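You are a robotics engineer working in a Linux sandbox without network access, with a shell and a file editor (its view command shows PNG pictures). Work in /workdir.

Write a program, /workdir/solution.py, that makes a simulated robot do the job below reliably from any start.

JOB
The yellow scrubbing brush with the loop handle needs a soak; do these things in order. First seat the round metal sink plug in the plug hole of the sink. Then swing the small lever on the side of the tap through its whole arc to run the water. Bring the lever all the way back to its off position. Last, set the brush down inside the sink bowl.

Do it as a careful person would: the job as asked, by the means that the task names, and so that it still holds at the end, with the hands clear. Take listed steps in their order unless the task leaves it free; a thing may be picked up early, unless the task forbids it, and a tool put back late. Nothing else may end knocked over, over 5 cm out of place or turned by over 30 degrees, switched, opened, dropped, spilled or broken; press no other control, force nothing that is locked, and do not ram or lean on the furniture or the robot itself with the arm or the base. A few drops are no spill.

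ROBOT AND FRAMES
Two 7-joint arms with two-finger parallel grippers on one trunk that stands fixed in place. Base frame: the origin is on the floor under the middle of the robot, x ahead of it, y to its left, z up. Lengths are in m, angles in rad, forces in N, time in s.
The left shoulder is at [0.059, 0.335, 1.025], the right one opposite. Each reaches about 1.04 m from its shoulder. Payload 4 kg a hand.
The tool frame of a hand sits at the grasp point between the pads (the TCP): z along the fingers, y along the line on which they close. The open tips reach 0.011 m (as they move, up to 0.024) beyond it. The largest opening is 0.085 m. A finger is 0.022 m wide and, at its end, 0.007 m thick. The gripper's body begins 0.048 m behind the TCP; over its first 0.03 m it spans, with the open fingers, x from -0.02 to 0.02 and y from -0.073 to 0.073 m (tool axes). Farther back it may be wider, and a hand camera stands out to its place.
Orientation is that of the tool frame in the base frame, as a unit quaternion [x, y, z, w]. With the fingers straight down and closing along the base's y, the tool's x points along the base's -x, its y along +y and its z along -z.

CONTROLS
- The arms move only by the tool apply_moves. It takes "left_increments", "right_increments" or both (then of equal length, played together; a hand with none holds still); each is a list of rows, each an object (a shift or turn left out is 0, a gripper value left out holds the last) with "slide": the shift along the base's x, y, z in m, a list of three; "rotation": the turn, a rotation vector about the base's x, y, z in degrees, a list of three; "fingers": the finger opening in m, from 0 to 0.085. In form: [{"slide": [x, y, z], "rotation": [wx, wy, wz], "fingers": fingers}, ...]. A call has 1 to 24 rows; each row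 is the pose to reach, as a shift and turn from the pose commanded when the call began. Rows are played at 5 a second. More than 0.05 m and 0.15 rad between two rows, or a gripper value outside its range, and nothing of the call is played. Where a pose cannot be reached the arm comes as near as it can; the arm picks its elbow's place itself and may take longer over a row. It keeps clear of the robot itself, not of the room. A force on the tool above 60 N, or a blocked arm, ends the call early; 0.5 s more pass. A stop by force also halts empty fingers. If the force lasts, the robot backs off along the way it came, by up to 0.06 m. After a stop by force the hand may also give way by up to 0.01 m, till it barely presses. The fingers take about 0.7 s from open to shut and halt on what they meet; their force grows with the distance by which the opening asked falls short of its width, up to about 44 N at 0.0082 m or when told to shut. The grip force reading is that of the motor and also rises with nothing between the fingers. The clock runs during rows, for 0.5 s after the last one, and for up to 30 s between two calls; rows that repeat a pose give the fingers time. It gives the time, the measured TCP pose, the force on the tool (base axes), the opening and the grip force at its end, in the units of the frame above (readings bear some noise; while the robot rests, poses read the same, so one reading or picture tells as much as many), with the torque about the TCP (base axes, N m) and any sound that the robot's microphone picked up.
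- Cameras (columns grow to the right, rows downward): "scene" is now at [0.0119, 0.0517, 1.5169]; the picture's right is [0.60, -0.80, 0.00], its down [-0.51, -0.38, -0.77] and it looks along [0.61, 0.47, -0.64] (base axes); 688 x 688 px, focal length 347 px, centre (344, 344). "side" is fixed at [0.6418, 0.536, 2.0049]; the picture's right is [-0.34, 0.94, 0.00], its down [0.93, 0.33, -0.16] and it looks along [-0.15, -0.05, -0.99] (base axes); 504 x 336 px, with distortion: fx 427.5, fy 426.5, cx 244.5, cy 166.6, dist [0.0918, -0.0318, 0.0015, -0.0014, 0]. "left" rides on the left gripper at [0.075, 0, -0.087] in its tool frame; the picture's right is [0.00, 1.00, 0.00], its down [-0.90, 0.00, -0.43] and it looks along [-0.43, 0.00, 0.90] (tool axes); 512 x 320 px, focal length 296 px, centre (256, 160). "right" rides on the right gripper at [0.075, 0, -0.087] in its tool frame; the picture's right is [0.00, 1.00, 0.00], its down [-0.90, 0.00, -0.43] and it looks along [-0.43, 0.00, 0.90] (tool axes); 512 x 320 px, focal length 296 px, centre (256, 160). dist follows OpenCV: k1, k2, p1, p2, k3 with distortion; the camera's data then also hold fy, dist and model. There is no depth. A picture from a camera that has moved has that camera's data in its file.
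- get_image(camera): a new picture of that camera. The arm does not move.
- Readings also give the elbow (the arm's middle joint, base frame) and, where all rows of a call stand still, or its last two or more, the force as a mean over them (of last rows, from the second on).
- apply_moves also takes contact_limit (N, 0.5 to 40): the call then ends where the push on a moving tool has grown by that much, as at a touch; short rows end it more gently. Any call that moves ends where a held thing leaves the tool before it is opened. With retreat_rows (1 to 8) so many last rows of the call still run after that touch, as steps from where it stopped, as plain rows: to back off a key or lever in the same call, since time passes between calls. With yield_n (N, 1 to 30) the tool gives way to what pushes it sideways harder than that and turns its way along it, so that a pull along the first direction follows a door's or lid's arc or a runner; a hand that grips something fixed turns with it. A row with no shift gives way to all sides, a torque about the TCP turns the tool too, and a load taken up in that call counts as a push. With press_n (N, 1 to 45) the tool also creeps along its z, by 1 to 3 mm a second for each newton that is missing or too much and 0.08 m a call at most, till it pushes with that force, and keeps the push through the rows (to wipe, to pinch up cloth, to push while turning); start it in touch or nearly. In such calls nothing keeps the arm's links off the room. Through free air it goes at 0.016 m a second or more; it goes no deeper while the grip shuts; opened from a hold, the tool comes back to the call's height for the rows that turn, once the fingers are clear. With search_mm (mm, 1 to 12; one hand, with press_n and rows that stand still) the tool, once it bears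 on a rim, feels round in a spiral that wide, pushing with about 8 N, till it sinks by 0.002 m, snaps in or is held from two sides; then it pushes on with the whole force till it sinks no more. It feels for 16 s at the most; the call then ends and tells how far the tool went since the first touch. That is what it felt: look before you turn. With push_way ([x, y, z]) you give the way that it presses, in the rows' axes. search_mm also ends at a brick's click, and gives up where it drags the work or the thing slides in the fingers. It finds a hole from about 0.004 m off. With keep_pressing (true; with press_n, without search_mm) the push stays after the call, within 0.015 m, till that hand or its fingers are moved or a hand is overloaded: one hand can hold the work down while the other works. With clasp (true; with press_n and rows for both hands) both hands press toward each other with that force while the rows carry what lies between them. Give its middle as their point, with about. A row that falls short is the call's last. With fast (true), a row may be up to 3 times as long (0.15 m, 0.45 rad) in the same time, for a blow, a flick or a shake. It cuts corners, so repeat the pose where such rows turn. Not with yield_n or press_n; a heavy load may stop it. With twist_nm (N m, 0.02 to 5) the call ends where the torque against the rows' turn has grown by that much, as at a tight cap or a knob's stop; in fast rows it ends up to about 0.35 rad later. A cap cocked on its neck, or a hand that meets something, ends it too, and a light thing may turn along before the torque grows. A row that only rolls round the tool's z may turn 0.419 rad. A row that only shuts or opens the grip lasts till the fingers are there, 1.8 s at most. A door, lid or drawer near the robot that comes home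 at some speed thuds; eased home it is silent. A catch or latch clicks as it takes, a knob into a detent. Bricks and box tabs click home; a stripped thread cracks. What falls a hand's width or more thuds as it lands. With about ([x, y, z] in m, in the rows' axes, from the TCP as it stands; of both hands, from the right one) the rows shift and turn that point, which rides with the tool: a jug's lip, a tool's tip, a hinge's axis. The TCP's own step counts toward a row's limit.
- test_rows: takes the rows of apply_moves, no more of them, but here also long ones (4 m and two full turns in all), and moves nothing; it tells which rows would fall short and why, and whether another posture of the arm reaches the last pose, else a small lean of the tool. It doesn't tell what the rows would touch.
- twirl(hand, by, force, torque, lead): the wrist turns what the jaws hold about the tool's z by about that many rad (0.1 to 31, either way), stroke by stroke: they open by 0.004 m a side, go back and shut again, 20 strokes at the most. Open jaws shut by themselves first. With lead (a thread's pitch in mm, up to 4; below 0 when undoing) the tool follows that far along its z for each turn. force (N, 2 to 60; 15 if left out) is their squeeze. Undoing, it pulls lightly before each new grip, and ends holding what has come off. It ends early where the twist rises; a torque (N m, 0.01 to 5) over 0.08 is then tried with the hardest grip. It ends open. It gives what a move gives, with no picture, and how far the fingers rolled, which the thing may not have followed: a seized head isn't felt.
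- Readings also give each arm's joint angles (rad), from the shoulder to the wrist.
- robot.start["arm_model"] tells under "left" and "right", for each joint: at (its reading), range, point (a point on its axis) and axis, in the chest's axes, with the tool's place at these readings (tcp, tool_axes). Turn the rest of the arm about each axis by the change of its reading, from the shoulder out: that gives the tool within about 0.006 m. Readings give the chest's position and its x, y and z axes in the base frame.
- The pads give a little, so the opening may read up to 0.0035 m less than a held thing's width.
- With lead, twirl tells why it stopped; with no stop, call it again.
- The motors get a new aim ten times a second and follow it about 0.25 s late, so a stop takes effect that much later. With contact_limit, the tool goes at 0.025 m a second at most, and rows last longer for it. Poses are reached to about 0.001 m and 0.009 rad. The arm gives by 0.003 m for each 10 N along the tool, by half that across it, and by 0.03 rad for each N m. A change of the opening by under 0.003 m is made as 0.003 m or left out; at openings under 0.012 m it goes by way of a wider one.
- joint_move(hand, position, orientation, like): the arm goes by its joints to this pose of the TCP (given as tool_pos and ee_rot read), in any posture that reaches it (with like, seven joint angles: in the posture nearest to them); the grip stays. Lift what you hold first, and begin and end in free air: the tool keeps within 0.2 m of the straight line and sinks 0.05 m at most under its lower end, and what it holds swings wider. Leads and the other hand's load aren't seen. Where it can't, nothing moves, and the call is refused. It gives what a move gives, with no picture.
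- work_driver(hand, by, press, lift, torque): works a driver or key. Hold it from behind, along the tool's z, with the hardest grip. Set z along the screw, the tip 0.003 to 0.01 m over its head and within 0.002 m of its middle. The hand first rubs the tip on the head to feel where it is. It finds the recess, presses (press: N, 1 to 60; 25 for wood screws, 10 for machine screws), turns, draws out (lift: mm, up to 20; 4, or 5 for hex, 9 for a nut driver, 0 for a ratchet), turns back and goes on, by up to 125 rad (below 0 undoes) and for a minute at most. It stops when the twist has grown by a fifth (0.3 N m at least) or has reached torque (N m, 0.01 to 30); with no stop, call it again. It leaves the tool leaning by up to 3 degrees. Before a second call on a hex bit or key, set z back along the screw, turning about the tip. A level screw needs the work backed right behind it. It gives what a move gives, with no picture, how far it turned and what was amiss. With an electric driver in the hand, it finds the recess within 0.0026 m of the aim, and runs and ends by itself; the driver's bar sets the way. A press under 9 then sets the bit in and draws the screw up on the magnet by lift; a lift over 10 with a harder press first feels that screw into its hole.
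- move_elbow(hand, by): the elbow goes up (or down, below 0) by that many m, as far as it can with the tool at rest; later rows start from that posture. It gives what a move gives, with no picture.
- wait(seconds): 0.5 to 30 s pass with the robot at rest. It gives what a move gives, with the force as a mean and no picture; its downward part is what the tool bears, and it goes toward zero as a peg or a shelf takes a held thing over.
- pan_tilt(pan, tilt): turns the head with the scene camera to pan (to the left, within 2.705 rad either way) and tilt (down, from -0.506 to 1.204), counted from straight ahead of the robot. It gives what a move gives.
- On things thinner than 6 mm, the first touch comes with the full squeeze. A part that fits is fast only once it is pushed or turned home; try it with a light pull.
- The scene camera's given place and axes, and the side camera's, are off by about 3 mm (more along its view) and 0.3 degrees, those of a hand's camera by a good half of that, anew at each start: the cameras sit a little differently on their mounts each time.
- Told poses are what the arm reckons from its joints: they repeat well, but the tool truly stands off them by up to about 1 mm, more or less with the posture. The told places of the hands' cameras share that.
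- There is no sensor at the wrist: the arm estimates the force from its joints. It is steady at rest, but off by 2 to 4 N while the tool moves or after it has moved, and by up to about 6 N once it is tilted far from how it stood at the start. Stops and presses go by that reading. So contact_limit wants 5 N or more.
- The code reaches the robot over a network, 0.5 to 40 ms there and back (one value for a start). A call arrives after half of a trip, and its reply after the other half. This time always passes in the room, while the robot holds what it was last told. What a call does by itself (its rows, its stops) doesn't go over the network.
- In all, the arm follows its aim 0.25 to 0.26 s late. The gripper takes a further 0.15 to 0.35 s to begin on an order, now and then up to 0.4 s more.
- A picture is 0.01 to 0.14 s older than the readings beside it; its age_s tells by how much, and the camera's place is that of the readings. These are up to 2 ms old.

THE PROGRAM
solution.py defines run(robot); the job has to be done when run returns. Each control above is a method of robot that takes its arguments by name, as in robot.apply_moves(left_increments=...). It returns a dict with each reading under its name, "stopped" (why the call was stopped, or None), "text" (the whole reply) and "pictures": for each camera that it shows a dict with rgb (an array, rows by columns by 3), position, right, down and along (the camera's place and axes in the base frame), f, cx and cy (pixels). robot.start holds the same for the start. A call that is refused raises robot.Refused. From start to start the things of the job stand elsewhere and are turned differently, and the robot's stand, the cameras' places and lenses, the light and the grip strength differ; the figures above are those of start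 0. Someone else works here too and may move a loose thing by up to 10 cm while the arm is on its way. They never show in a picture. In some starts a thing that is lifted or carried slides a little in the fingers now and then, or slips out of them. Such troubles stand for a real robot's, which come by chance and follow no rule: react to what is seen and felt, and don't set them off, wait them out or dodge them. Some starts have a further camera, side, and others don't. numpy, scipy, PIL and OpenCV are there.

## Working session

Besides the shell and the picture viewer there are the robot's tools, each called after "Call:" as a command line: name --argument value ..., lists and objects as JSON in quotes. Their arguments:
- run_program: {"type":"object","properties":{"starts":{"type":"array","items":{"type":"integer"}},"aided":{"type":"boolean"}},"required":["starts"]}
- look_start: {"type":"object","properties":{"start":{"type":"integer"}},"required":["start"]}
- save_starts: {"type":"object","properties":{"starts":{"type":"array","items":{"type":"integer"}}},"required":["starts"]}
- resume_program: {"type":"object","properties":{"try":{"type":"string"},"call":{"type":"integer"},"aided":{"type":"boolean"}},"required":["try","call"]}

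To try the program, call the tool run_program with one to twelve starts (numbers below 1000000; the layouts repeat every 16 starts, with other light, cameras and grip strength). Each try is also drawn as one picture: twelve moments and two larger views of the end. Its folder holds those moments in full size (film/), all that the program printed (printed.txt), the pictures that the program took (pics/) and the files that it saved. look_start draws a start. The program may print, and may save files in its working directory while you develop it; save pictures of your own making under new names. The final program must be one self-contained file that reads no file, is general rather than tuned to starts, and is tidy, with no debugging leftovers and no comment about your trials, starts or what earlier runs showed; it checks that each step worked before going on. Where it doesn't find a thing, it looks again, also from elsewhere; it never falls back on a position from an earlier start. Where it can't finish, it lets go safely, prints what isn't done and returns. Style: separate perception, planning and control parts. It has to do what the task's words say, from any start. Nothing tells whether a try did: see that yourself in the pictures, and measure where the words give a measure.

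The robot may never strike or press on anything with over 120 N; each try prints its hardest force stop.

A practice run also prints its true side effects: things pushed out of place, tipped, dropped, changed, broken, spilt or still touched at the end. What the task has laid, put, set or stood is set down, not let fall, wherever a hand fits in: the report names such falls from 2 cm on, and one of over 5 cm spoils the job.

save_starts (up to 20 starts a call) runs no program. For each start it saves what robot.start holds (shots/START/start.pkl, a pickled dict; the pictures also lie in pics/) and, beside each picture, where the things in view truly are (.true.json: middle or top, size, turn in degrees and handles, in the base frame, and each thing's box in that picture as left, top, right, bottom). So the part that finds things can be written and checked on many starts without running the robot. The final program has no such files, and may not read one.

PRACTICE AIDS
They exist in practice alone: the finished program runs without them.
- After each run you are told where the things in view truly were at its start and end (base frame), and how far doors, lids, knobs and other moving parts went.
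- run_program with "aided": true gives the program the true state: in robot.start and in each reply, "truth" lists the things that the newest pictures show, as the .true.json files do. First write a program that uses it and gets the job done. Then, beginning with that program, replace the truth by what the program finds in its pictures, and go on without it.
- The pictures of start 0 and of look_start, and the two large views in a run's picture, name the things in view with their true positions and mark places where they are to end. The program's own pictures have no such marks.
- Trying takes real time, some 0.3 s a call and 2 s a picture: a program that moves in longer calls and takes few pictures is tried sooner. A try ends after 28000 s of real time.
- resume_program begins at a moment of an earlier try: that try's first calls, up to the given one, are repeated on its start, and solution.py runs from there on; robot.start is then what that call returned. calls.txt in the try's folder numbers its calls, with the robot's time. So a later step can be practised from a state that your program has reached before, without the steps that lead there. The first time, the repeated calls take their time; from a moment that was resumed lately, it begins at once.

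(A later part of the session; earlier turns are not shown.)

Call:
run_program --starts '[232,233,234,235,236,237,238,239]'

```text
start 232: the program ran to its end; ended at 154 s after 100 calls; force stops 0; side effects: none; picture: runs/034_start232/film.png
truly, at the start (base frame, m): plug middle [0.699, 0.457, 0.923], turned 80.0 degrees; kitchen sink plug hole top [0.398, 0.766, 0.74], turned -45.0 degrees; tap lever middle [0.585, 0.869, 0.982], turned to -0.0 degrees (shut 0.0, open 40.0); scrubbing brush middle [0.698, 0.123, 0.952], turned 95.0 degrees; sink bowl inside top [0.377, 0.745, 0.74], turned -45.0 degrees
truly, at the end (base frame, m): plug middle [0.399, 0.767, 0.754], turned 115.0 degrees; kitchen sink plug hole top [0.398, 0.766, 0.74], turned -45.0 degrees; tap lever middle [0.585, 0.869, 0.982], turned to -0.0 degrees (shut 0.0, open 40.0); scrubbing brush middle [0.277, 0.755, 0.782], turned 90.0 degrees; sink bowl inside top [0.377, 0.745, 0.74], turned -45.0 degrees; pump valve middle [0.364, -0.673, 0.99], turned to -0.0 degrees (shut 0.0, open 90.0); tap spout middle [0.51, 0.84, 1.182], turned to 20.0 degrees (shut 0.0, open 60.0)
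truly, parts that move: tap lever turns from 0 (shut) to 40 (open) degrees: -0 at the start, -0 to 40 on the way, -0 at the end; tap spout turns from 0 (shut) to 60 (open) degrees: 20 at the start, 20 to 20 on the way, 20 at the end; top drawer slides from 0 (shut) to 475 (open) mm: 0 at the start, 0 to 0 on the way, 0 at the end; second drawer slides from 0 (shut) to 475 (open) mm: 0 at the start, 0 to 0 on the way, 0 at the end; right kitchen window bolt slides from 0 (shut) to 26 (open) mm: -0 at the start, -0 to -0 on the way, -0 at the end; left kitchen window bolt slides from 0 (shut) to 26 (open) mm: -0 at the start, -0 to -0 on the way, -0 at the end; left sink cupboard door turns from 0 (shut) to 94 (open) degrees: 0 at the start, 0 to 0 on the way, 0 at the end; pump valve turns from 0 (shut) to 90 (open) degrees: -0 at the start, -0 to -0 on the way, -0 at the end
The plug is pressed in 1.6 mm off centre and holds under a light pull.
The lever is against its stop at 40 degrees.
The lever is against its stop at 0 degrees.
The brush rests in the bowl.
The job is done.

start 233: the program ran to its end; ended at 166 s after 107 calls; force stops 0; side effects: none; picture: runs/034_start233/film.png
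truly, at the start (base frame, m): plug middle [0.55, 0.379, 0.923], turned -8.0 degrees; kitchen sink plug hole top [0.398, 0.766, 0.74], turned -45.0 degrees; tap lever middle [0.585, 0.869, 0.982], turned to -0.0 degrees (shut 0.0, open 40.0); scrubbing brush middle [0.562, 0.189, 0.952], turned 135.0 degrees; sink bowl inside top [0.377, 0.745, 0.74], turned -45.0 degrees; sponge middle [0.637, 0.267, 0.926]
truly, at the end (base frame, m): plug middle [0.397, 0.766, 0.753], turned 43.0 degrees; kitchen sink plug hole top [0.398, 0.766, 0.74], turned -45.0 degrees; tap lever middle [0.585, 0.869, 0.982], turned to -0.0 degrees (shut 0.0, open 40.0); scrubbing brush middle [0.38, 0.647, 0.782], turned 180.0 degrees; sink bowl inside top [0.377, 0.745, 0.74], turned -45.0 degrees; pump valve middle [0.364, -0.673, 0.99], turned to -0.0 degrees (shut 0.0, open 90.0); tap spout middle [0.51, 0.84, 1.182], turned to 20.0 degrees (shut 0.0, open 60.0)
truly, parts that move: tap lever turns from 0 (shut) to 40 (open) degrees: -0 at the start, -0 to 40 on the way, -0 at the end; tap spout turns from 0 (shut) to 60 (open) degrees: 20 at the start, 20 to 20 on the way, 20 at the end; top drawer slides from 0 (shut) to 475 (open) mm: 0 at the start, 0 to 0 on the way, 0 at the end; right kitchen window bolt slides from 0 (shut) to 26 (open) mm: -0 at the start, -0 to -0 on the way, -0 at the end; left kitchen window bolt slides from 0 (shut) to 26 (open) mm: -0 at the start, -0 to -0 on the way, -0 at the end; second drawer slides from 0 (shut) to 475 (open) mm: 0 at the start, 0 to 0 on the way, 0 at the end; pump valve turns from 0 (shut) to 90 (open) degrees: -0 at the start, -0 to -0 on the way, -0 at the end
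The plug is pressed in 0.3 mm off centre and holds under a light pull.
The lever is against its stop at 40 degrees.
The lever is against its stop at 0 degrees.
The brush rests in the bowl.
The job is done.

start 234: the program ran to its end; ended at 152 s after 98 calls; force stops 0; side effects: none; picture: runs/034_start234/film.png
truly, at the start (base frame, m): plug middle [0.56, 0.406, 0.923], turned -111.0 degrees; kitchen sink plug hole top [0.398, 0.766, 0.74], turned -45.0 degrees; tap lever middle [0.585, 0.869, 0.982], turned to -0.0 degrees (shut 0.0, open 40.0); scrubbing brush middle [0.694, 0.102, 0.952], turned -147.0 degrees; sink bowl inside top [0.377, 0.745, 0.74], turned -45.0 degrees; sponge middle [0.632, 0.313, 0.926]; tap spout middle [0.51, 0.84, 1.182], turned to 20.0 degrees (shut 0.0, open 60.0)
truly, at the end (base frame, m): plug middle [0.398, 0.767, 0.753], turned -63.0 degrees; kitchen sink plug hole top [0.398, 0.766, 0.74], turned -45.0 degrees; tap lever middle [0.585, 0.869, 0.982], turned to -0.0 degrees (shut 0.0, open 40.0); scrubbing brush middle [0.282, 0.751, 0.782], turned -45.0 degrees; sink bowl inside top [0.377, 0.745, 0.74], turned -45.0 degrees; pump valve middle [0.364, -0.673, 0.99], turned to -0.0 degrees (shut 0.0, open 90.0); tap spout middle [0.51, 0.84, 1.182], turned to 20.0 degrees (shut 0.0, open 60.0)
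truly, parts that move: tap lever turns from 0 (shut) to 40 (open) degrees: -0 at the start, -0 to 40 on the way, -0 at the end; tap spout turns from 0 (shut) to 60 (open) degrees: 20 at the start, 20 to 20 on the way, 20 at the end; top drawer slides from 0 (shut) to 475 (open) mm: 0 at the start, 0 to 0 on the way, 0 at the end; right kitchen window bolt slides from 0 (shut) to 26 (open) mm: -0 at the start, -0 to -0 on the way, -0 at the end; left kitchen window bolt slides from 0 (shut) to 26 (open) mm: -0 at the start, -0 to -0 on the way, -0 at the end; second drawer slides from 0 (shut) to 475 (open) mm: 0 at the start, 0 to 0 on the way, 0 at the end; left sink cupboard door turns from 0 (shut) to 94 (open) degrees: 0 at the start, 0 to 0 on the way, 0 at the end; pump valve turns from 0 (shut) to 90 (open) degrees: -0 at the start, -0 to -0 on the way, -0 at the end
The plug is pressed in 0.9 mm off centre and holds under a light pull.
The lever is against its stop at 41 degrees.
The lever is against its stop at 0 degrees.
The brush rests in the bowl.
The job is done.

start 235: the program ran to its end; ended at 173 s after 112 calls; force stops 0; side effects: none; picture: runs/034_start235/film.png
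truly, at the start (base frame, m): plug middle [0.518, 0.305, 0.923], turned -11.0 degrees; kitchen sink plug hole top [0.398, 0.766, 0.74], turned -45.0 degrees; tap lever middle [0.585, 0.869, 0.982], turned to -0.0 degrees (shut 0.0, open 40.0); scrubbing brush middle [0.774, 0.144, 0.952], turned 23.0 degrees; sink bowl inside top [0.377, 0.745, 0.74], turned -45.0 degrees
truly, at the end (base frame, m): plug middle [0.398, 0.766, 0.753], turned 54.0 degrees; kitchen sink plug hole top [0.398, 0.766, 0.74], turned -45.0 degrees; tap lever middle [0.585, 0.869, 0.982], turned to 0.0 degrees (shut 0.0, open 40.0); scrubbing brush middle [0.277, 0.803, 0.782], turned 119.0 degrees; sink bowl inside top [0.377, 0.745, 0.74], turned -45.0 degrees; pump valve middle [0.364, -0.673, 0.99], turned to -0.0 degrees (shut 0.0, open 90.0); tap spout middle [0.51, 0.84, 1.182], turned to 20.0 degrees (shut 0.0, open 60.0)
truly, parts that move: tap lever turns from 0 (shut) to 40 (open) degrees: -0 at the start, -0 to 40 on the way, 0 at the end; tap spout turns from 0 (shut) to 60 (open) degrees: 20 at the start, 20 to 20 on the way, 20 at the end; top drawer slides from 0 (shut) to 475 (open) mm: 0 at the start, 0 to 0 on the way, 0 at the end; second drawer slides from 0 (shut) to 475 (open) mm: 0 at the start, 0 to 0 on the way, 0 at the end; right kitchen window bolt slides from 0 (shut) to 26 (open) mm: -0 at the start, -0 to -0 on the way, -0 at the end; left kitchen window bolt slides from 0 (shut) to 26 (open) mm: -0 at the start, -0 to -0 on the way, -0 at the end; pump valve turns from 0 (shut) to 90 (open) degrees: -0 at the start, -0 to -0 on the way, -0 at the end
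The plug is pressed in 0.3 mm off centre and holds under a light pull.
The lever is against its stop at 40 degrees.
The lever is against its stop at 1 degrees.
The brush rests in the bowl.
The job is done.

start 236: the program ran to its end; ended at 156 s after 98 calls; force stops 0; side effects: none; picture: runs/034_start236/film.png
truly, at the start (base frame, m): plug middle [0.433, 0.332, 0.923], turned -117.0 degrees; kitchen sink plug hole top [0.398, 0.766, 0.74], turned -45.0 degrees; tap lever middle [0.585, 0.869, 0.982], turned to -0.0 degrees (shut 0.0, open 40.0); scrubbing brush middle [0.557, 0.16, 0.952], turned -42.0 degrees; sink bowl inside top [0.377, 0.745, 0.74], turned -45.0 degrees; sponge middle [0.685, 0.26, 0.926]; tap spout middle [0.51, 0.84, 1.182], turned to 20.0 degrees (shut 0.0, open 60.0)
truly, at the end (base frame, m): plug middle [0.397, 0.765, 0.753], turned -44.0 degrees; kitchen sink plug hole top [0.398, 0.766, 0.74], turned -45.0 degrees; tap lever middle [0.585, 0.869, 0.982], turned to -0.0 degrees (shut 0.0, open 40.0); scrubbing brush middle [0.385, 0.647, 0.782], turned -15.0 degrees; sink bowl inside top [0.377, 0.745, 0.74], turned -45.0 degrees; pump valve middle [0.364, -0.673, 0.99], turned to -0.0 degrees (shut 0.0, open 90.0); tap spout middle [0.51, 0.84, 1.182], turned to 20.0 degrees (shut 0.0, open 60.0)
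truly, parts that move: tap lever turns from 0 (shut) to 40 (open) degrees: -0 at the start, -0 to 40 on the way, -0 at the end; tap spout turns from 0 (shut) to 60 (open) degrees: 20 at the start, 20 to 20 on the way, 20 at the end; right kitchen window bolt slides from 0 (shut) to 26 (open) mm: -0 at the start, -0 to -0 on the way, -0 at the end; left kitchen window bolt slides from 0 (shut) to 26 (open) mm: -0 at the start, -0 to -0 on the way, -0 at the end; top drawer slides from 0 (shut) to 475 (open) mm: 0 at the start, 0 to 0 on the way, 0 at the end; right sink cupboard door turns from 0 (shut) to 94 (open) degrees: 0 at the start, 0 to 0 on the way, 0 at the end; pump valve turns from 0 (shut) to 90 (open) degrees: -0 at the start, -0 to -0 on the way, -0 at the end
The plug is pressed in 1.0 mm off centre and holds under a light pull.
The lever is against its stop at 40 degrees.
The lever is against its stop at 0 degrees.
The brush rests in the bowl.
The job is done.

start 237: the program ran to its end; ended at 192 s after 138 calls; force stops 0; side effects: none; picture: runs/034_start237/film.png
truly, at the start (base frame, m): plug middle [0.501, 0.29, 0.923], turned 11.0 degrees; kitchen sink plug hole top [0.398, 0.766, 0.74], turned -45.0 degrees; tap lever middle [0.585, 0.869, 0.982], turned to -0.0 degrees (shut 0.0, open 40.0); scrubbing brush middle [0.666, 0.11, 0.952], turned -80.0 degrees; sink bowl inside top [0.377, 0.745, 0.74], turned -45.0 degrees; sponge middle [0.632, 0.313, 0.926]; tap spout middle [0.51, 0.84, 1.182], turned to 20.0 degrees (shut 0.0, open 60.0)
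truly, at the end (base frame, m): plug middle [0.398, 0.766, 0.753], turned 92.0 degrees; kitchen sink plug hole top [0.398, 0.766, 0.74], turned -45.0 degrees; tap lever middle [0.585, 0.869, 0.982], turned to -0.0 degrees (shut 0.0, open 40.0); scrubbing brush middle [0.348, 0.876, 0.782], turned 0.0 degrees; sink bowl inside top [0.377, 0.745, 0.74], turned -45.0 degrees; pump valve middle [0.364, -0.673, 0.99], turned to -0.0 degrees (shut 0.0, open 90.0); tap spout middle [0.51, 0.84, 1.182], turned to 20.0 degrees (shut 0.0, open 60.0)
truly, parts that move: tap lever turns from 0 (shut) to 40 (open) degrees: -0 at the start, -0 to 40 on the way, -0 at the end; tap spout turns from 0 (shut) to 60 (open) degrees: 20 at the start, 20 to 20 on the way, 20 at the end; top drawer slides from 0 (shut) to 475 (open) mm: 0 at the start, 0 to 0 on the way, 0 at the end; right kitchen window bolt slides from 0 (shut) to 26 (open) mm: -0 at the start, -0 to -0 on the way, -0 at the end; left kitchen window bolt slides from 0 (shut) to 26 (open) mm: -0 at the start, -0 to -0 on the way, -0 at the end; second drawer slides from 0 (shut) to 475 (open) mm: 0 at the start, 0 to 0 on the way, 0 at the end; pump valve turns from 0 (shut) to 90 (open) degrees: -0 at the start, -0 to -0 on the way, -0 at the end
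Trying the plug again; over the worktop, it slipped out of the fingers.
Trying the plug again; over the worktop, it slipped out of the fingers.
The plug is pressed in 0.5 mm off centre and holds under a light pull.
The lever is against its stop at 41 degrees.
The lever is against its stop at 0 degrees.
The brush rests in the bowl.
The job is done.

start 238: the program ran to its end; ended at 161 s after 101 calls; force stops 0; side effects: none; picture: runs/034_start238/film.png
truly, at the start (base frame, m): plug middle [0.54, 0.448, 0.923], turned -103.0 degrees; kitchen sink plug hole top [0.398, 0.766, 0.74], turned -45.0 degrees; tap lever middle [0.585, 0.869, 0.982], turned to -0.0 degrees (shut 0.0, open 40.0); scrubbing brush middle [0.69, 0.068, 0.952], turned 150.0 degrees; sink bowl inside top [0.377, 0.745, 0.74], turned -45.0 degrees; sponge middle [0.677, 0.268, 0.926]
truly, at the end (base frame, m): plug middle [0.399, 0.767, 0.753], turned -59.0 degrees; kitchen sink plug hole top [0.398, 0.766, 0.74], turned -45.0 degrees; tap lever middle [0.585, 0.869, 0.982], turned to -0.0 degrees (shut 0.0, open 40.0); scrubbing brush middle [0.383, 0.643, 0.782], turned -30.0 degrees; sink bowl inside top [0.377, 0.745, 0.74], turned -45.0 degrees; pump valve middle [0.364, -0.673, 0.99], turned to -0.0 degrees (shut 0.0, open 90.0); tap spout middle [0.51, 0.84, 1.182], turned to 20.0 degrees (shut 0.0, open 60.0)
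truly, parts that move: tap lever turns from 0 (shut) to 40 (open) degrees: -0 at the start, -0 to 40 on the way, -0 at the end; tap spout turns from 0 (shut) to 60 (open) degrees: 20 at the start, 20 to 20 on the way, 20 at the end; top drawer slides from 0 (shut) to 475 (open) mm: 0 at the start, 0 to 0 on the way, 0 at the end; right kitchen window bolt slides from 0 (shut) to 26 (open) mm: -0 at the start, -0 to -0 on the way, -0 at the end; left kitchen window bolt slides from 0 (shut) to 26 (open) mm: -0 at the start, -0 to -0 on the way, -0 at the end; second drawer slides from 0 (shut) to 475 (open) mm: 0 at the start, 0 to 0 on the way, 0 at the end; right sink cupboard door turns from 0 (shut) to 94 (open) degrees: 0 at the start, 0 to 0 on the way, 0 at the end; pump valve turns from 0 (shut) to 90 (open) degrees: -0 at the start, -0 to -0 on the way, -0 at the end
The plug is pressed in 1.4 mm off centre and holds under a light pull.
The lever is against its stop at 40 degrees.
The lever is against its stop at 0 degrees.
The brush rests in the bowl.
The job is done.

start 239: the program ran to its end; ended at 156 s after 98 calls; force stops 0; side effects: none; picture: runs/034_start239/film.png
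truly, at the start (base frame, m): plug middle [0.638, 0.444, 0.923], turned 144.0 degrees; kitchen sink plug hole top [0.398, 0.766, 0.74], turned -45.0 degrees; tap lever middle [0.585, 0.869, 0.982], turned to -0.0 degrees (shut 0.0, open 40.0); scrubbing brush middle [0.548, 0.17, 0.952], turned -44.0 degrees; sink bowl inside top [0.377, 0.745, 0.74], turned -45.0 degrees; sponge middle [0.637, 0.267, 0.926]
truly, at the end (base frame, m): plug middle [0.398, 0.766, 0.753], turned 179.0 degrees; kitchen sink plug hole top [0.398, 0.766, 0.74], turned -45.0 degrees; tap lever middle [0.585, 0.869, 0.982], turned to -0.0 degrees (shut 0.0, open 40.0); scrubbing brush middle [0.388, 0.642, 0.782], turned -30.0 degrees; sink bowl inside top [0.377, 0.745, 0.74], turned -45.0 degrees; pump valve middle [0.364, -0.673, 0.99], turned to -0.0 degrees (shut 0.0, open 90.0); tap spout middle [0.51, 0.84, 1.182], turned to 20.0 degrees (shut 0.0, open 60.0)
truly, parts that move: tap lever turns from 0 (shut) to 40 (open) degrees: -0 at the start, -0 to 40 on the way, -0 at the end; tap spout turns from 0 (shut) to 60 (open) degrees: 20 at the start, 20 to 20 on the way, 20 at the end; top drawer slides from 0 (shut) to 475 (open) mm: 0 at the start, 0 to 0 on the way, 0 at the end; right kitchen window bolt slides from 0 (shut) to 26 (open) mm: -0 at the start, -0 to -0 on the way, -0 at the end; left kitchen window bolt slides from 0 (shut) to 26 (open) mm: -0 at the start, -0 to -0 on the way, -0 at the end; right sink cupboard door turns from 0 (shut) to 94 (open) degrees: 0 at the start, 0 to 0 on the way, 0 at the end; pump valve turns from 0 (shut) to 90 (open) degrees: -0 at the start, -0 to -0 on the way, -0 at the end
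The plug is pressed in 0.2 mm off centre and holds under a light pull.
The lever is against its stop at 40 degrees.
The lever is against its stop at 0 degrees.
The brush rests in the bowl.
The job is done.
```

```bash
cd /workdir; python3 tmp/water.py 'runs/034_start*'
```

```text
034_start232 floor log(B/R) before [-0.043 -0.042 -0.032] after 0.000  change +0.039 | walls after -0.054
034_start233 floor log(B/R) before [0.048 0.041 0.049] after 0.086  change +0.040 | walls after 0.071
034_start234 floor log(B/R) before [-0.011 -0.021 -0.009] after 0.056  change +0.070 | walls after -0.013
034_start235 floor log(B/R) before [-0.051 -0.056 -0.051] after 0.015  change +0.068 | walls after -0.050
034_start236 floor log(B/R) before [-0.146 -0.146 -0.14 ] after -0.070  change +0.074 | walls after -0.150
034_start237 floor log(B/R) before [-0.088 -0.09  -0.085] after -0.009  change +0.078 | walls after -0.124
034_start238 floor log(B/R) before [-0.188 -0.193 -0.187] after -0.114  change +0.075 | walls after -0.210
034_start239 floor log(B/R) before [-0.062 -0.058 -0.056] after -0.036  change +0.022 | walls after -0.083
```

Call:
run_program --starts '[240,241,242,243,244,245,246,247]'

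```text
start 240: the program ran to its end; ended at 154 s after 100 calls; force stops 0; side effects: none; picture: runs/035_start240/film.png
truly, at the start (base frame, m): plug middle [0.561, 0.433, 0.923], turned -93.0 degrees; kitchen sink plug hole top [0.398, 0.766, 0.74], turned -45.0 degrees; tap lever middle [0.585, 0.869, 0.982], turned to -0.0 degrees (shut 0.0, open 40.0); scrubbing brush middle [0.68, 0.12, 0.952], turned -15.0 degrees; sink bowl inside top [0.377, 0.745, 0.74], turned -45.0 degrees; sponge middle [0.669, 0.298, 0.926]; tap spout middle [0.51, 0.84, 1.182], turned to 20.0 degrees (shut 0.0, open 60.0)
truly, at the end (base frame, m): plug middle [0.398, 0.767, 0.754], turned -59.0 degrees; kitchen sink plug hole top [0.398, 0.766, 0.74], turned -45.0 degrees; tap lever middle [0.585, 0.869, 0.982], turned to -0.0 degrees (shut 0.0, open 40.0); scrubbing brush middle [0.383, 0.645, 0.782], turned 150.0 degrees; sink bowl inside top [0.377, 0.745, 0.74], turned -45.0 degrees; pump valve middle [0.364, -0.673, 0.99], turned to -0.0 degrees (shut 0.0, open 90.0); tap spout middle [0.51, 0.84, 1.182], turned to 20.0 degrees (shut 0.0, open 60.0)
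truly, parts that move: tap lever turns from 0 (shut) to 40 (open) degrees: -0 at the start, -0 to 40 on the way, -0 at the end; tap spout turns from 0 (shut) to 60 (open) degrees: 20 at the start, 20 to 20 on the way, 20 at the end; top drawer slides from 0 (shut) to 475 (open) mm: 0 at the start, 0 to 0 on the way, 0 at the end; right kitchen window bolt slides from 0 (shut) to 26 (open) mm: -0 at the start, -0 to -0 on the way, -0 at the end; left kitchen window bolt slides from 0 (shut) to 26 (open) mm: -0 at the start, -0 to -0 on the way, -0 at the end; second drawer slides from 0 (shut) to 475 (open) mm: 0 at the start, 0 to 0 on the way, 0 at the end; right sink cupboard door turns from 0 (shut) to 94 (open) degrees: 0 at the start, 0 to 0 on the way, 0 at the end; pump valve turns from 0 (shut) to 90 (open) degrees: -0 at the start, -0 to -0 on the way, -0 at the end
The plug is pressed in 1.5 mm off centre and holds under a light pull.
The lever is against its stop at 40 degrees.
The lever is against its stop at 0 degrees.
The brush rests in the bowl.
The job is done.

start 241: the program ran to its end; ended at 170 s after 109 calls; force stops 0; side effects: none; picture: runs/035_start241/film.png
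truly, at the start (base frame, m): plug middle [0.444, 0.277, 0.923], turned 31.0 degrees; kitchen sink plug hole top [0.398, 0.766, 0.74], turned -45.0 degrees; tap lever middle [0.585, 0.869, 0.982], turned to -0.0 degrees (shut 0.0, open 40.0); scrubbing brush middle [0.589, 0.181, 0.952], turned -70.0 degrees; sink bowl inside top [0.377, 0.745, 0.74], turned -45.0 degrees; tap spout middle [0.51, 0.84, 1.182], turned to 20.0 degrees (shut 0.0, open 60.0); sponge middle [0.683, 0.262, 0.926]
truly, at the end (base frame, m): plug middle [0.397, 0.767, 0.753], turned 109.0 degrees; kitchen sink plug hole top [0.398, 0.766, 0.74], turned -45.0 degrees; tap lever middle [0.585, 0.869, 0.982], turned to -0.0 degrees (shut 0.0, open 40.0); scrubbing brush middle [0.385, 0.648, 0.782], turned -30.0 degrees; sink bowl inside top [0.377, 0.745, 0.74], turned -45.0 degrees; pump valve middle [0.364, -0.673, 0.99], turned to -0.0 degrees (shut 0.0, open 90.0); tap spout middle [0.51, 0.84, 1.182], turned to 20.0 degrees (shut 0.0, open 60.0)
truly, parts that move: tap lever turns from 0 (shut) to 40 (open) degrees: -0 at the start, -0 to 40 on the way, -0 at the end; tap spout turns from 0 (shut) to 60 (open) degrees: 20 at the start, 20 to 20 on the way, 20 at the end; top drawer slides from 0 (shut) to 475 (open) mm: 0 at the start, 0 to 0 on the way, 0 at the end; right kitchen window bolt slides from 0 (shut) to 26 (open) mm: -0 at the start, -0 to -0 on the way, -0 at the end; left kitchen window bolt slides from 0 (shut) to 26 (open) mm: -0 at the start, -0 to -0 on the way, -0 at the end; right sink cupboard door turns from 0 (shut) to 94 (open) degrees: 0 at the start, 0 to 0 on the way, 0 at the end; pump valve turns from 0 (shut) to 90 (open) degrees: -0 at the start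, -0 to -0 on the way, -0 at the end
The plug is pressed in 1.0 mm off centre and holds under a light pull.
The lever is against its stop at 40 degrees.
The lever is against its stop at 0 degrees.
The brush rests in the bowl.
The job is done.

start 242: the program ran to its end; ended at 170 s after 104 calls; force stops 0; side effects: none; picture: runs/035_start242/film.png
truly, at the start (base frame, m): plug middle [0.467, 0.382, 0.923], turned -5.0 degrees; kitchen sink plug hole top [0.398, 0.766, 0.74], turned -45.0 degrees; tap lever middle [0.585, 0.869, 0.982], turned to -0.0 degrees (shut 0.0, open 40.0); scrubbing brush middle [0.54, 0.227, 0.952], turned -104.0 degrees; sink bowl inside top [0.377, 0.745, 0.74], turned -45.0 degrees
truly, at the end (base frame, m): plug middle [0.398, 0.767, 0.753], turned 42.0 degrees; kitchen sink plug hole top [0.398, 0.766, 0.74], turned -45.0 degrees; tap lever middle [0.585, 0.869, 0.982], turned to -0.0 degrees (shut 0.0, open 40.0); scrubbing brush middle [0.385, 0.644, 0.782], turned -31.0 degrees; sink bowl inside top [0.377, 0.745, 0.74], turned -45.0 degrees; pump valve middle [0.364, -0.673, 0.99], turned to -0.0 degrees (shut 0.0, open 90.0); tap spout middle [0.51, 0.84, 1.182], turned to 20.0 degrees (shut 0.0, open 60.0)
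truly, parts that move: tap lever turns from 0 (shut) to 40 (open) degrees: -0 at the start, -0 to 40 on the way, -0 at the end; tap spout turns from 0 (shut) to 60 (open) degrees: 20 at the start, 20 to 20 on the way, 20 at the end; right kitchen window bolt slides from 0 (shut) to 26 (open) mm: -0 at the start, -0 to -0 on the way, -0 at the end; left kitchen window bolt slides from 0 (shut) to 26 (open) mm: -0 at the start, -0 to -0 on the way, -0 at the end; top drawer slides from 0 (shut) to 475 (open) mm: 0 at the start, 0 to 0 on the way, 0 at the end; second drawer slides from 0 (shut) to 475 (open) mm: 0 at the start, 0 to 0 on the way, 0 at the end; right sink cupboard door turns from 0 (shut) to 94 (open) degrees: 0 at the start, 0 to 0 on the way, 0 at the end; pump valve turns from 0 (shut) to 90 (open) degrees: -0 at the start, -0 to -0 on the way, -0 at the end
The plug is pressed in 1.2 mm off centre and holds under a light pull.
The lever is against its stop at 40 degrees.
The lever is against its stop at 1 degrees.
The brush rests in the bowl.
The job is done.

start 243: the program ran to its end; ended at 155 s after 102 calls; force stops 0; side effects: none; picture: runs/035_start243/film.png
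truly, at the start (base frame, m): plug middle [0.501, 0.477, 0.923], turned -120.0 degrees; kitchen sink plug hole top [0.363, 0.801, 0.74], turned -45.0 degrees; tap lever middle [0.55, 0.904, 0.982], turned to -0.0 degrees (shut 0.0, open 40.0); scrubbing brush middle [0.54, 0.242, 0.952], turned -21.0 degrees; sink bowl inside top [0.342, 0.78, 0.74], turned -45.0 degrees; sponge middle [0.653, 0.354, 0.926]
truly, at the end (base frame, m): plug middle [0.363, 0.802, 0.753], turned -84.0 degrees; kitchen sink plug hole top [0.363, 0.801, 0.74], turned -45.0 degrees; tap lever middle [0.55, 0.904, 0.982], turned to -0.0 degrees (shut 0.0, open 40.0); scrubbing brush middle [0.239, 0.835, 0.782], turned 60.0 degrees; sink bowl inside top [0.342, 0.78, 0.74], turned -45.0 degrees; pump valve middle [0.329, -0.637, 0.99], turned to -0.0 degrees (shut 0.0, open 90.0); tap spout middle [0.475, 0.876, 1.182], turned to 20.0 degrees (shut 0.0, open 60.0)
truly, parts that move: tap lever turns from 0 (shut) to 40 (open) degrees: -0 at the start, -0 to 40 on the way, -0 at the end; tap spout turns from 0 (shut) to 60 (open) degrees: 20 at the start, 20 to 20 on the way, 20 at the end; top drawer slides from 0 (shut) to 475 (open) mm: 0 at the start, 0 to 0 on the way, 0 at the end; right kitchen window bolt slides from 0 (shut) to 26 (open) mm: -0 at the start, -0 to -0 on the way, -0 at the end; left kitchen window bolt slides from 0 (shut) to 26 (open) mm: -0 at the start, -0 to -0 on the way, -0 at the end; second drawer slides from 0 (shut) to 475 (open) mm: 0 at the start, 0 to 0 on the way, 0 at the end; pump valve turns from 0 (shut) to 90 (open) degrees: -0 at the start, -0 to -0 on the way, -0 at the end
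The plug is pressed in 1.2 mm off centre and holds under a light pull.
The lever is against its stop at 40 degrees.
The lever is against its stop at 0 degrees.
The brush rests in the bowl.
The job is done.

start 244: the program ran to its end; ended at 155 s after 103 calls; force stops 0; side effects: none; picture: runs/035_start244/film.png
truly, at the start (base frame, m): plug middle [0.601, 0.385, 0.923], turned -14.0 degrees; kitchen sink plug hole top [0.398, 0.766, 0.74], turned -45.0 degrees; tap lever middle [0.585, 0.869, 0.982], turned to -0.0 degrees (shut 0.0, open 40.0); scrubbing brush middle [0.464, 0.294, 0.952], turned -66.0 degrees; sink bowl inside top [0.377, 0.745, 0.74], turned -45.0 degrees; tap spout middle [0.51, 0.84, 1.182], turned to 20.0 degrees (shut 0.0, open 60.0); sponge middle [0.681, 0.31, 0.926]
truly, at the end (base frame, m): plug middle [0.399, 0.767, 0.753], turned 25.0 degrees; kitchen sink plug hole top [0.398, 0.766, 0.74], turned -45.0 degrees; tap lever middle [0.585, 0.869, 0.982], turned to -0.0 degrees (shut 0.0, open 40.0); scrubbing brush middle [0.388, 0.643, 0.782], turned -30.0 degrees; sink bowl inside top [0.377, 0.745, 0.74], turned -45.0 degrees; pump valve middle [0.364, -0.673, 0.99], turned to -0.0 degrees (shut 0.0, open 90.0); tap spout middle [0.51, 0.84, 1.182], turned to 20.0 degrees (shut 0.0, open 60.0)
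truly, parts that move: tap lever turns from 0 (shut) to 40 (open) degrees: -0 at the start, -0 to 40 on the way, -0 at the end; tap spout turns from 0 (shut) to 60 (open) degrees: 20 at the start, 20 to 20 on the way, 20 at the end; top drawer slides from 0 (shut) to 475 (open) mm: 0 at the start, 0 to 0 on the way, 0 at the end; second drawer slides from 0 (shut) to 475 (open) mm: 0 at the start, 0 to 0 on the way, 0 at the end; right kitchen window bolt slides from 0 (shut) to 26 (open) mm: -0 at the start, -0 to -0 on the way, -0 at the end; left kitchen window bolt slides from 0 (shut) to 26 (open) mm: -0 at the start, -0 to -0 on the way, -0 at the end; right sink cupboard door turns from 0 (shut) to 94 (open) degrees: 0 at the start, 0 to 0 on the way, 0 at the end; pump valve turns from 0 (shut) to 90 (open) degrees: -0 at the start, -0 to -0 on the way, -0 at the end
The plug is pressed in 1.1 mm off centre and holds under a light pull.
The lever is against its stop at 40 degrees.
The lever is against its stop at 0 degrees.
The brush rests in the bowl.
The job is done.

start 245: the program ran to its end; ended at 154 s after 104 calls; force stops 0; side effects: none; picture: runs/035_start245/film.png
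truly, at the start (base frame, m): plug middle [0.602, 0.448, 0.923], turned -87.0 degrees; kitchen sink plug hole top [0.398, 0.766, 0.74], turned -45.0 degrees; tap lever middle [0.585, 0.869, 0.982], turned to -0.0 degrees (shut 0.0, open 40.0); scrubbing brush middle [0.45, 0.283, 0.952], turned 117.0 degrees; sink bowl inside top [0.377, 0.745, 0.74], turned -45.0 degrees; sponge middle [0.689, 0.319, 0.926]
truly, at the end (base frame, m): plug middle [0.398, 0.766, 0.754], turned -54.0 degrees; kitchen sink plug hole top [0.398, 0.766, 0.74], turned -45.0 degrees; tap lever middle [0.585, 0.869, 0.982], turned to -0.0 degrees (shut 0.0, open 40.0); scrubbing brush middle [0.385, 0.645, 0.782], turned 150.0 degrees; sink bowl inside top [0.377, 0.745, 0.74], turned -45.0 degrees; pump valve middle [0.364, -0.673, 0.99], turned to -0.0 degrees (shut 0.0, open 90.0); tap spout middle [0.51, 0.84, 1.182], turned to 20.0 degrees (shut 0.0, open 60.0)
truly, parts that move: tap lever turns from 0 (shut) to 40 (open) degrees: -0 at the start, -0 to 40 on the way, -0 at the end; tap spout turns from 0 (shut) to 60 (open) degrees: 20 at the start, 20 to 20 on the way, 20 at the end; top drawer slides from 0 (shut) to 475 (open) mm: 0 at the start, 0 to 0 on the way, 0 at the end; right kitchen window bolt slides from 0 (shut) to 26 (open) mm: -0 at the start, -0 to -0 on the way, -0 at the end; left kitchen window bolt slides from 0 (shut) to 26 (open) mm: -0 at the start, -0 to -0 on the way, -0 at the end; pump valve turns from 0 (shut) to 90 (open) degrees: -0 at the start, -0 to -0 on the way, -0 at the end
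The plug is pressed in 0.4 mm off centre and holds under a light pull.
The lever is against its stop at 40 degrees.
The lever is against its stop at 1 degrees.
The brush rests in the bowl.
The job is done.

start 246: the program ran to its end; ended at 167 s after 106 calls; force stops 0; side effects: none; picture: runs/035_start246/film.png
truly, at the start (base frame, m): plug middle [0.489, 0.41, 0.923], turned 124.0 degrees; kitchen sink plug hole top [0.398, 0.766, 0.74], turned -45.0 degrees; tap lever middle [0.585, 0.869, 0.982], turned to -0.0 degrees (shut 0.0, open 40.0); scrubbing brush middle [0.608, 0.148, 0.952], turned -42.0 degrees; sink bowl inside top [0.377, 0.745, 0.74], turned -45.0 degrees; sponge middle [0.635, 0.264, 0.926]
truly, at the end (base frame, m): plug middle [0.397, 0.766, 0.753], turned 158.0 degrees; kitchen sink plug hole top [0.398, 0.766, 0.74], turned -45.0 degrees; tap lever middle [0.585, 0.869, 0.982], turned to -0.0 degrees (shut 0.0, open 40.0); scrubbing brush middle [0.383, 0.643, 0.782], turned -30.0 degrees; sink bowl inside top [0.377, 0.745, 0.74], turned -45.0 degrees; pump valve middle [0.364, -0.673, 0.99], turned to -0.0 degrees (shut 0.0, open 90.0); tap spout middle [0.51, 0.84, 1.182], turned to 20.0 degrees (shut 0.0, open 60.0)
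truly, parts that move: tap lever turns from 0 (shut) to 40 (open) degrees: -0 at the start, -0 to 40 on the way, -0 at the end; tap spout turns from 0 (shut) to 60 (open) degrees: 20 at the start, 20 to 20 on the way, 20 at the end; right kitchen window bolt slides from 0 (shut) to 26 (open) mm: -0 at the start, -0 to -0 on the way, -0 at the end; left kitchen window bolt slides from 0 (shut) to 26 (open) mm: -0 at the start, -0 to -0 on the way, -0 at the end; top drawer slides from 0 (shut) to 475 (open) mm: 0 at the start, 0 to 0 on the way, 0 at the end; second drawer slides from 0 (shut) to 475 (open) mm: 0 at the start, 0 to 0 on the way, 0 at the end; right sink cupboard door turns from 0 (shut) to 94 (open) degrees: 0 at the start, 0 to 0 on the way, 0 at the end; pump valve turns from 0 (shut) to 90 (open) degrees: -0 at the start, -0 to -0 on the way, -0 at the end
The plug is pressed in 1.7 mm off centre and holds under a light pull.
The lever is against its stop at 39 degrees.
The lever is against its stop at 0 degrees.
The brush rests in the bowl.
The job is done.

start 247: the program ran to its end; ended at 167 s after 105 calls; force stops 0; side effects: none; picture: runs/035_start247/film.png
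truly, at the start (base frame, m): plug middle [0.515, 0.375, 0.923], turned 21.0 degrees; kitchen sink plug hole top [0.398, 0.766, 0.74], turned -45.0 degrees; tap lever middle [0.585, 0.869, 0.982], turned to -0.0 degrees (shut 0.0, open 40.0); scrubbing brush middle [0.618, 0.161, 0.952], turned 139.0 degrees; sink bowl inside top [0.377, 0.745, 0.74], turned -45.0 degrees; tap spout middle [0.51, 0.84, 1.182], turned to 20.0 degrees (shut 0.0, open 60.0); sponge middle [0.63, 0.315, 0.926]
truly, at the end (base frame, m): plug middle [0.397, 0.766, 0.753], turned 61.0 degrees; kitchen sink plug hole top [0.398, 0.766, 0.74], turned -45.0 degrees; tap lever middle [0.585, 0.869, 0.982], turned to -0.0 degrees (shut 0.0, open 40.0); scrubbing brush middle [0.386, 0.643, 0.782], turned 150.0 degrees; sink bowl inside top [0.377, 0.745, 0.74], turned -45.0 degrees; pump valve middle [0.364, -0.673, 0.99], turned to -0.0 degrees (shut 0.0, open 90.0); tap spout middle [0.51, 0.84, 1.182], turned to 20.0 degrees (shut 0.0, open 60.0)
truly, parts that move: tap lever turns from 0 (shut) to 40 (open) degrees: -0 at the start, -0 to 40 on the way, -0 at the end; tap spout turns from 0 (shut) to 60 (open) degrees: 20 at the start, 20 to 20 on the way, 20 at the end; top drawer slides from 0 (shut) to 475 (open) mm: 0 at the start, 0 to 0 on the way, 0 at the end; right kitchen window bolt slides from 0 (shut) to 26 (open) mm: -0 at the start, -0 to -0 on the way, -0 at the end; left kitchen window bolt slides from 0 (shut) to 26 (open) mm: -0 at the start, -0 to -0 on the way, -0 at the end; second drawer slides from 0 (shut) to 475 (open) mm: 0 at the start, 0 to 0 on the way, 0 at the end; right sink cupboard door turns from 0 (shut) to 94 (open) degrees: 0 at the start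, 0 to 0 on the way, 0 at the end; pump valve turns from 0 (shut) to 90 (open) degrees: -0 at the start, -0 to -0 on the way, -0 at the end
The plug is pressed in 1.2 mm off centre and holds under a light pull.
The lever is against its stop at 40 degrees.
The lever is against its stop at 0 degrees.
The brush rests in the bowl.
The job is done.
```

```bash
cd /workdir; python3 tmp/water.py 'runs/035_start*'; cmp solution.py tmp/final_v6.py && cmp solution.py runs/035_start247/solution.py && echo same; grep -nE "open\(|truth|import |DEV|trial|start [0-9]" solution.py; grep -h "Trying" runs/034_*/printed.txt runs/035_*/printed.txt; grep -n "#" solution.py | grep -v "=====" | cut -c1-150
```

```text
035_start240 floor log(B/R) before [-0.137 -0.136 -0.125] after -0.067  change +0.066 | walls after -0.152
035_start241 floor log(B/R) before [-0.163 -0.16  -0.147] after -0.107  change +0.050 | walls after -0.179
035_start242 floor log(B/R) before [0.    0.    0.013] after 0.084  change +0.080 | walls after 0.012
035_start243 floor log(B/R) before [-0.03  -0.043 -0.031] after 0.000  change +0.035 | walls after -0.059
035_start244 floor log(B/R) before [-0.076 -0.07  -0.067] after -0.025  change +0.046 | walls after -0.101
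035_start245 floor log(B/R) before [-0.017 -0.013  0.   ] after 0.050  change +0.060 | walls after -0.027
035_start246 floor log(B/R) before [-0.16  -0.156 -0.151] after -0.072  change +0.083 | walls after -0.160
035_start247 floor log(B/R) before [-0.127 -0.125 -0.118] after -0.039  change +0.084 | walls after -0.129
same
6:import contextlib
7:import itertools
8:from collections import namedtuple
10:import cv2
11:import numpy as np
12:from scipy.spatial.transform import Rotation
Trying the plug again; over the worktop, it slipped out of the fingers.
Trying the plug again; over the worktop, it slipped out of the fingers.
15:# Geometry
120:# Shapes. Sizes only: where the things stand is found in the pictures.
123:# An outline is a set of points with a direction each. A point with a radius lies on the axis
124:# of a round part and stands for the silhouette that far to one side of it.
160:# The sink's frame: origin in the middle of the plug hole, x to the right, y towards the wall.
173:# The tap's frame: origin where its upright axis meets the lever's axis, axes as the sink's.
188:# The plug's frame: origin in the middle of its underside. Overturned, it rests on its rim and its knob, tilted about y.
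206:# The brush's frame: origin under its middle, x towards its nose.
221:# Bodies for clearance: rows of x, y, z, radius.
259:# Perception
673:# Planning
684:# The tool's pose in the frame of the thing, the opening with which the fingers arrive, and the least and
685:# the greatest opening that tell of a proper grip.
1012:# Control
1190:# The job
1193:# What differs between the plug and the brush when they are looked for and picked up.
1219:    # ---- getting about
1240:    # ---- finding things
1312:    # ---- picking up
1431:    # ---- the plug
1480:    # ---- the lever
1547:    # ---- the brush
1566:    # ---- the end
```

View /workdir/runs/034_start237/film.png

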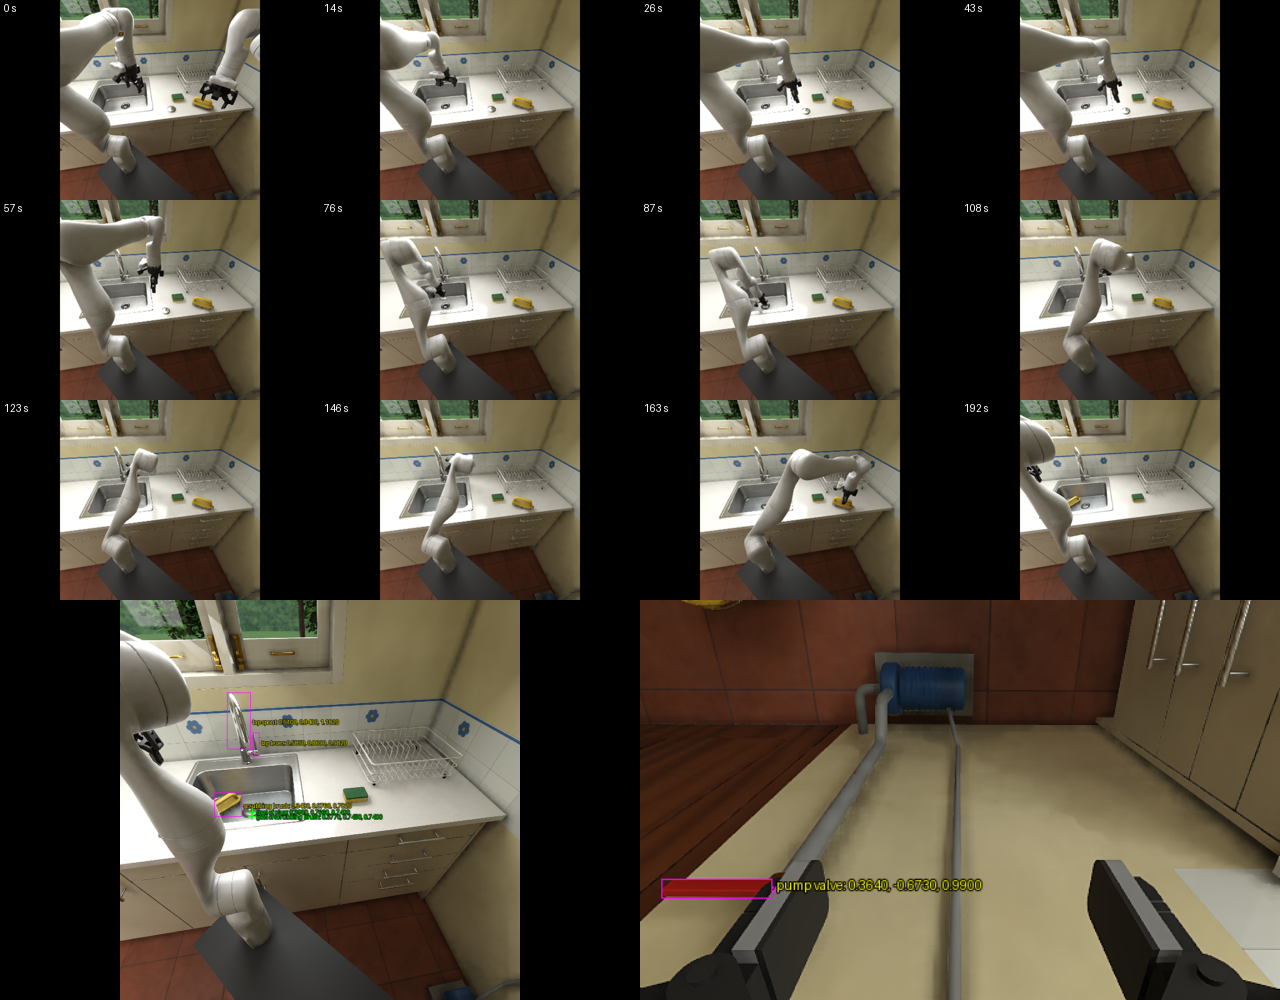

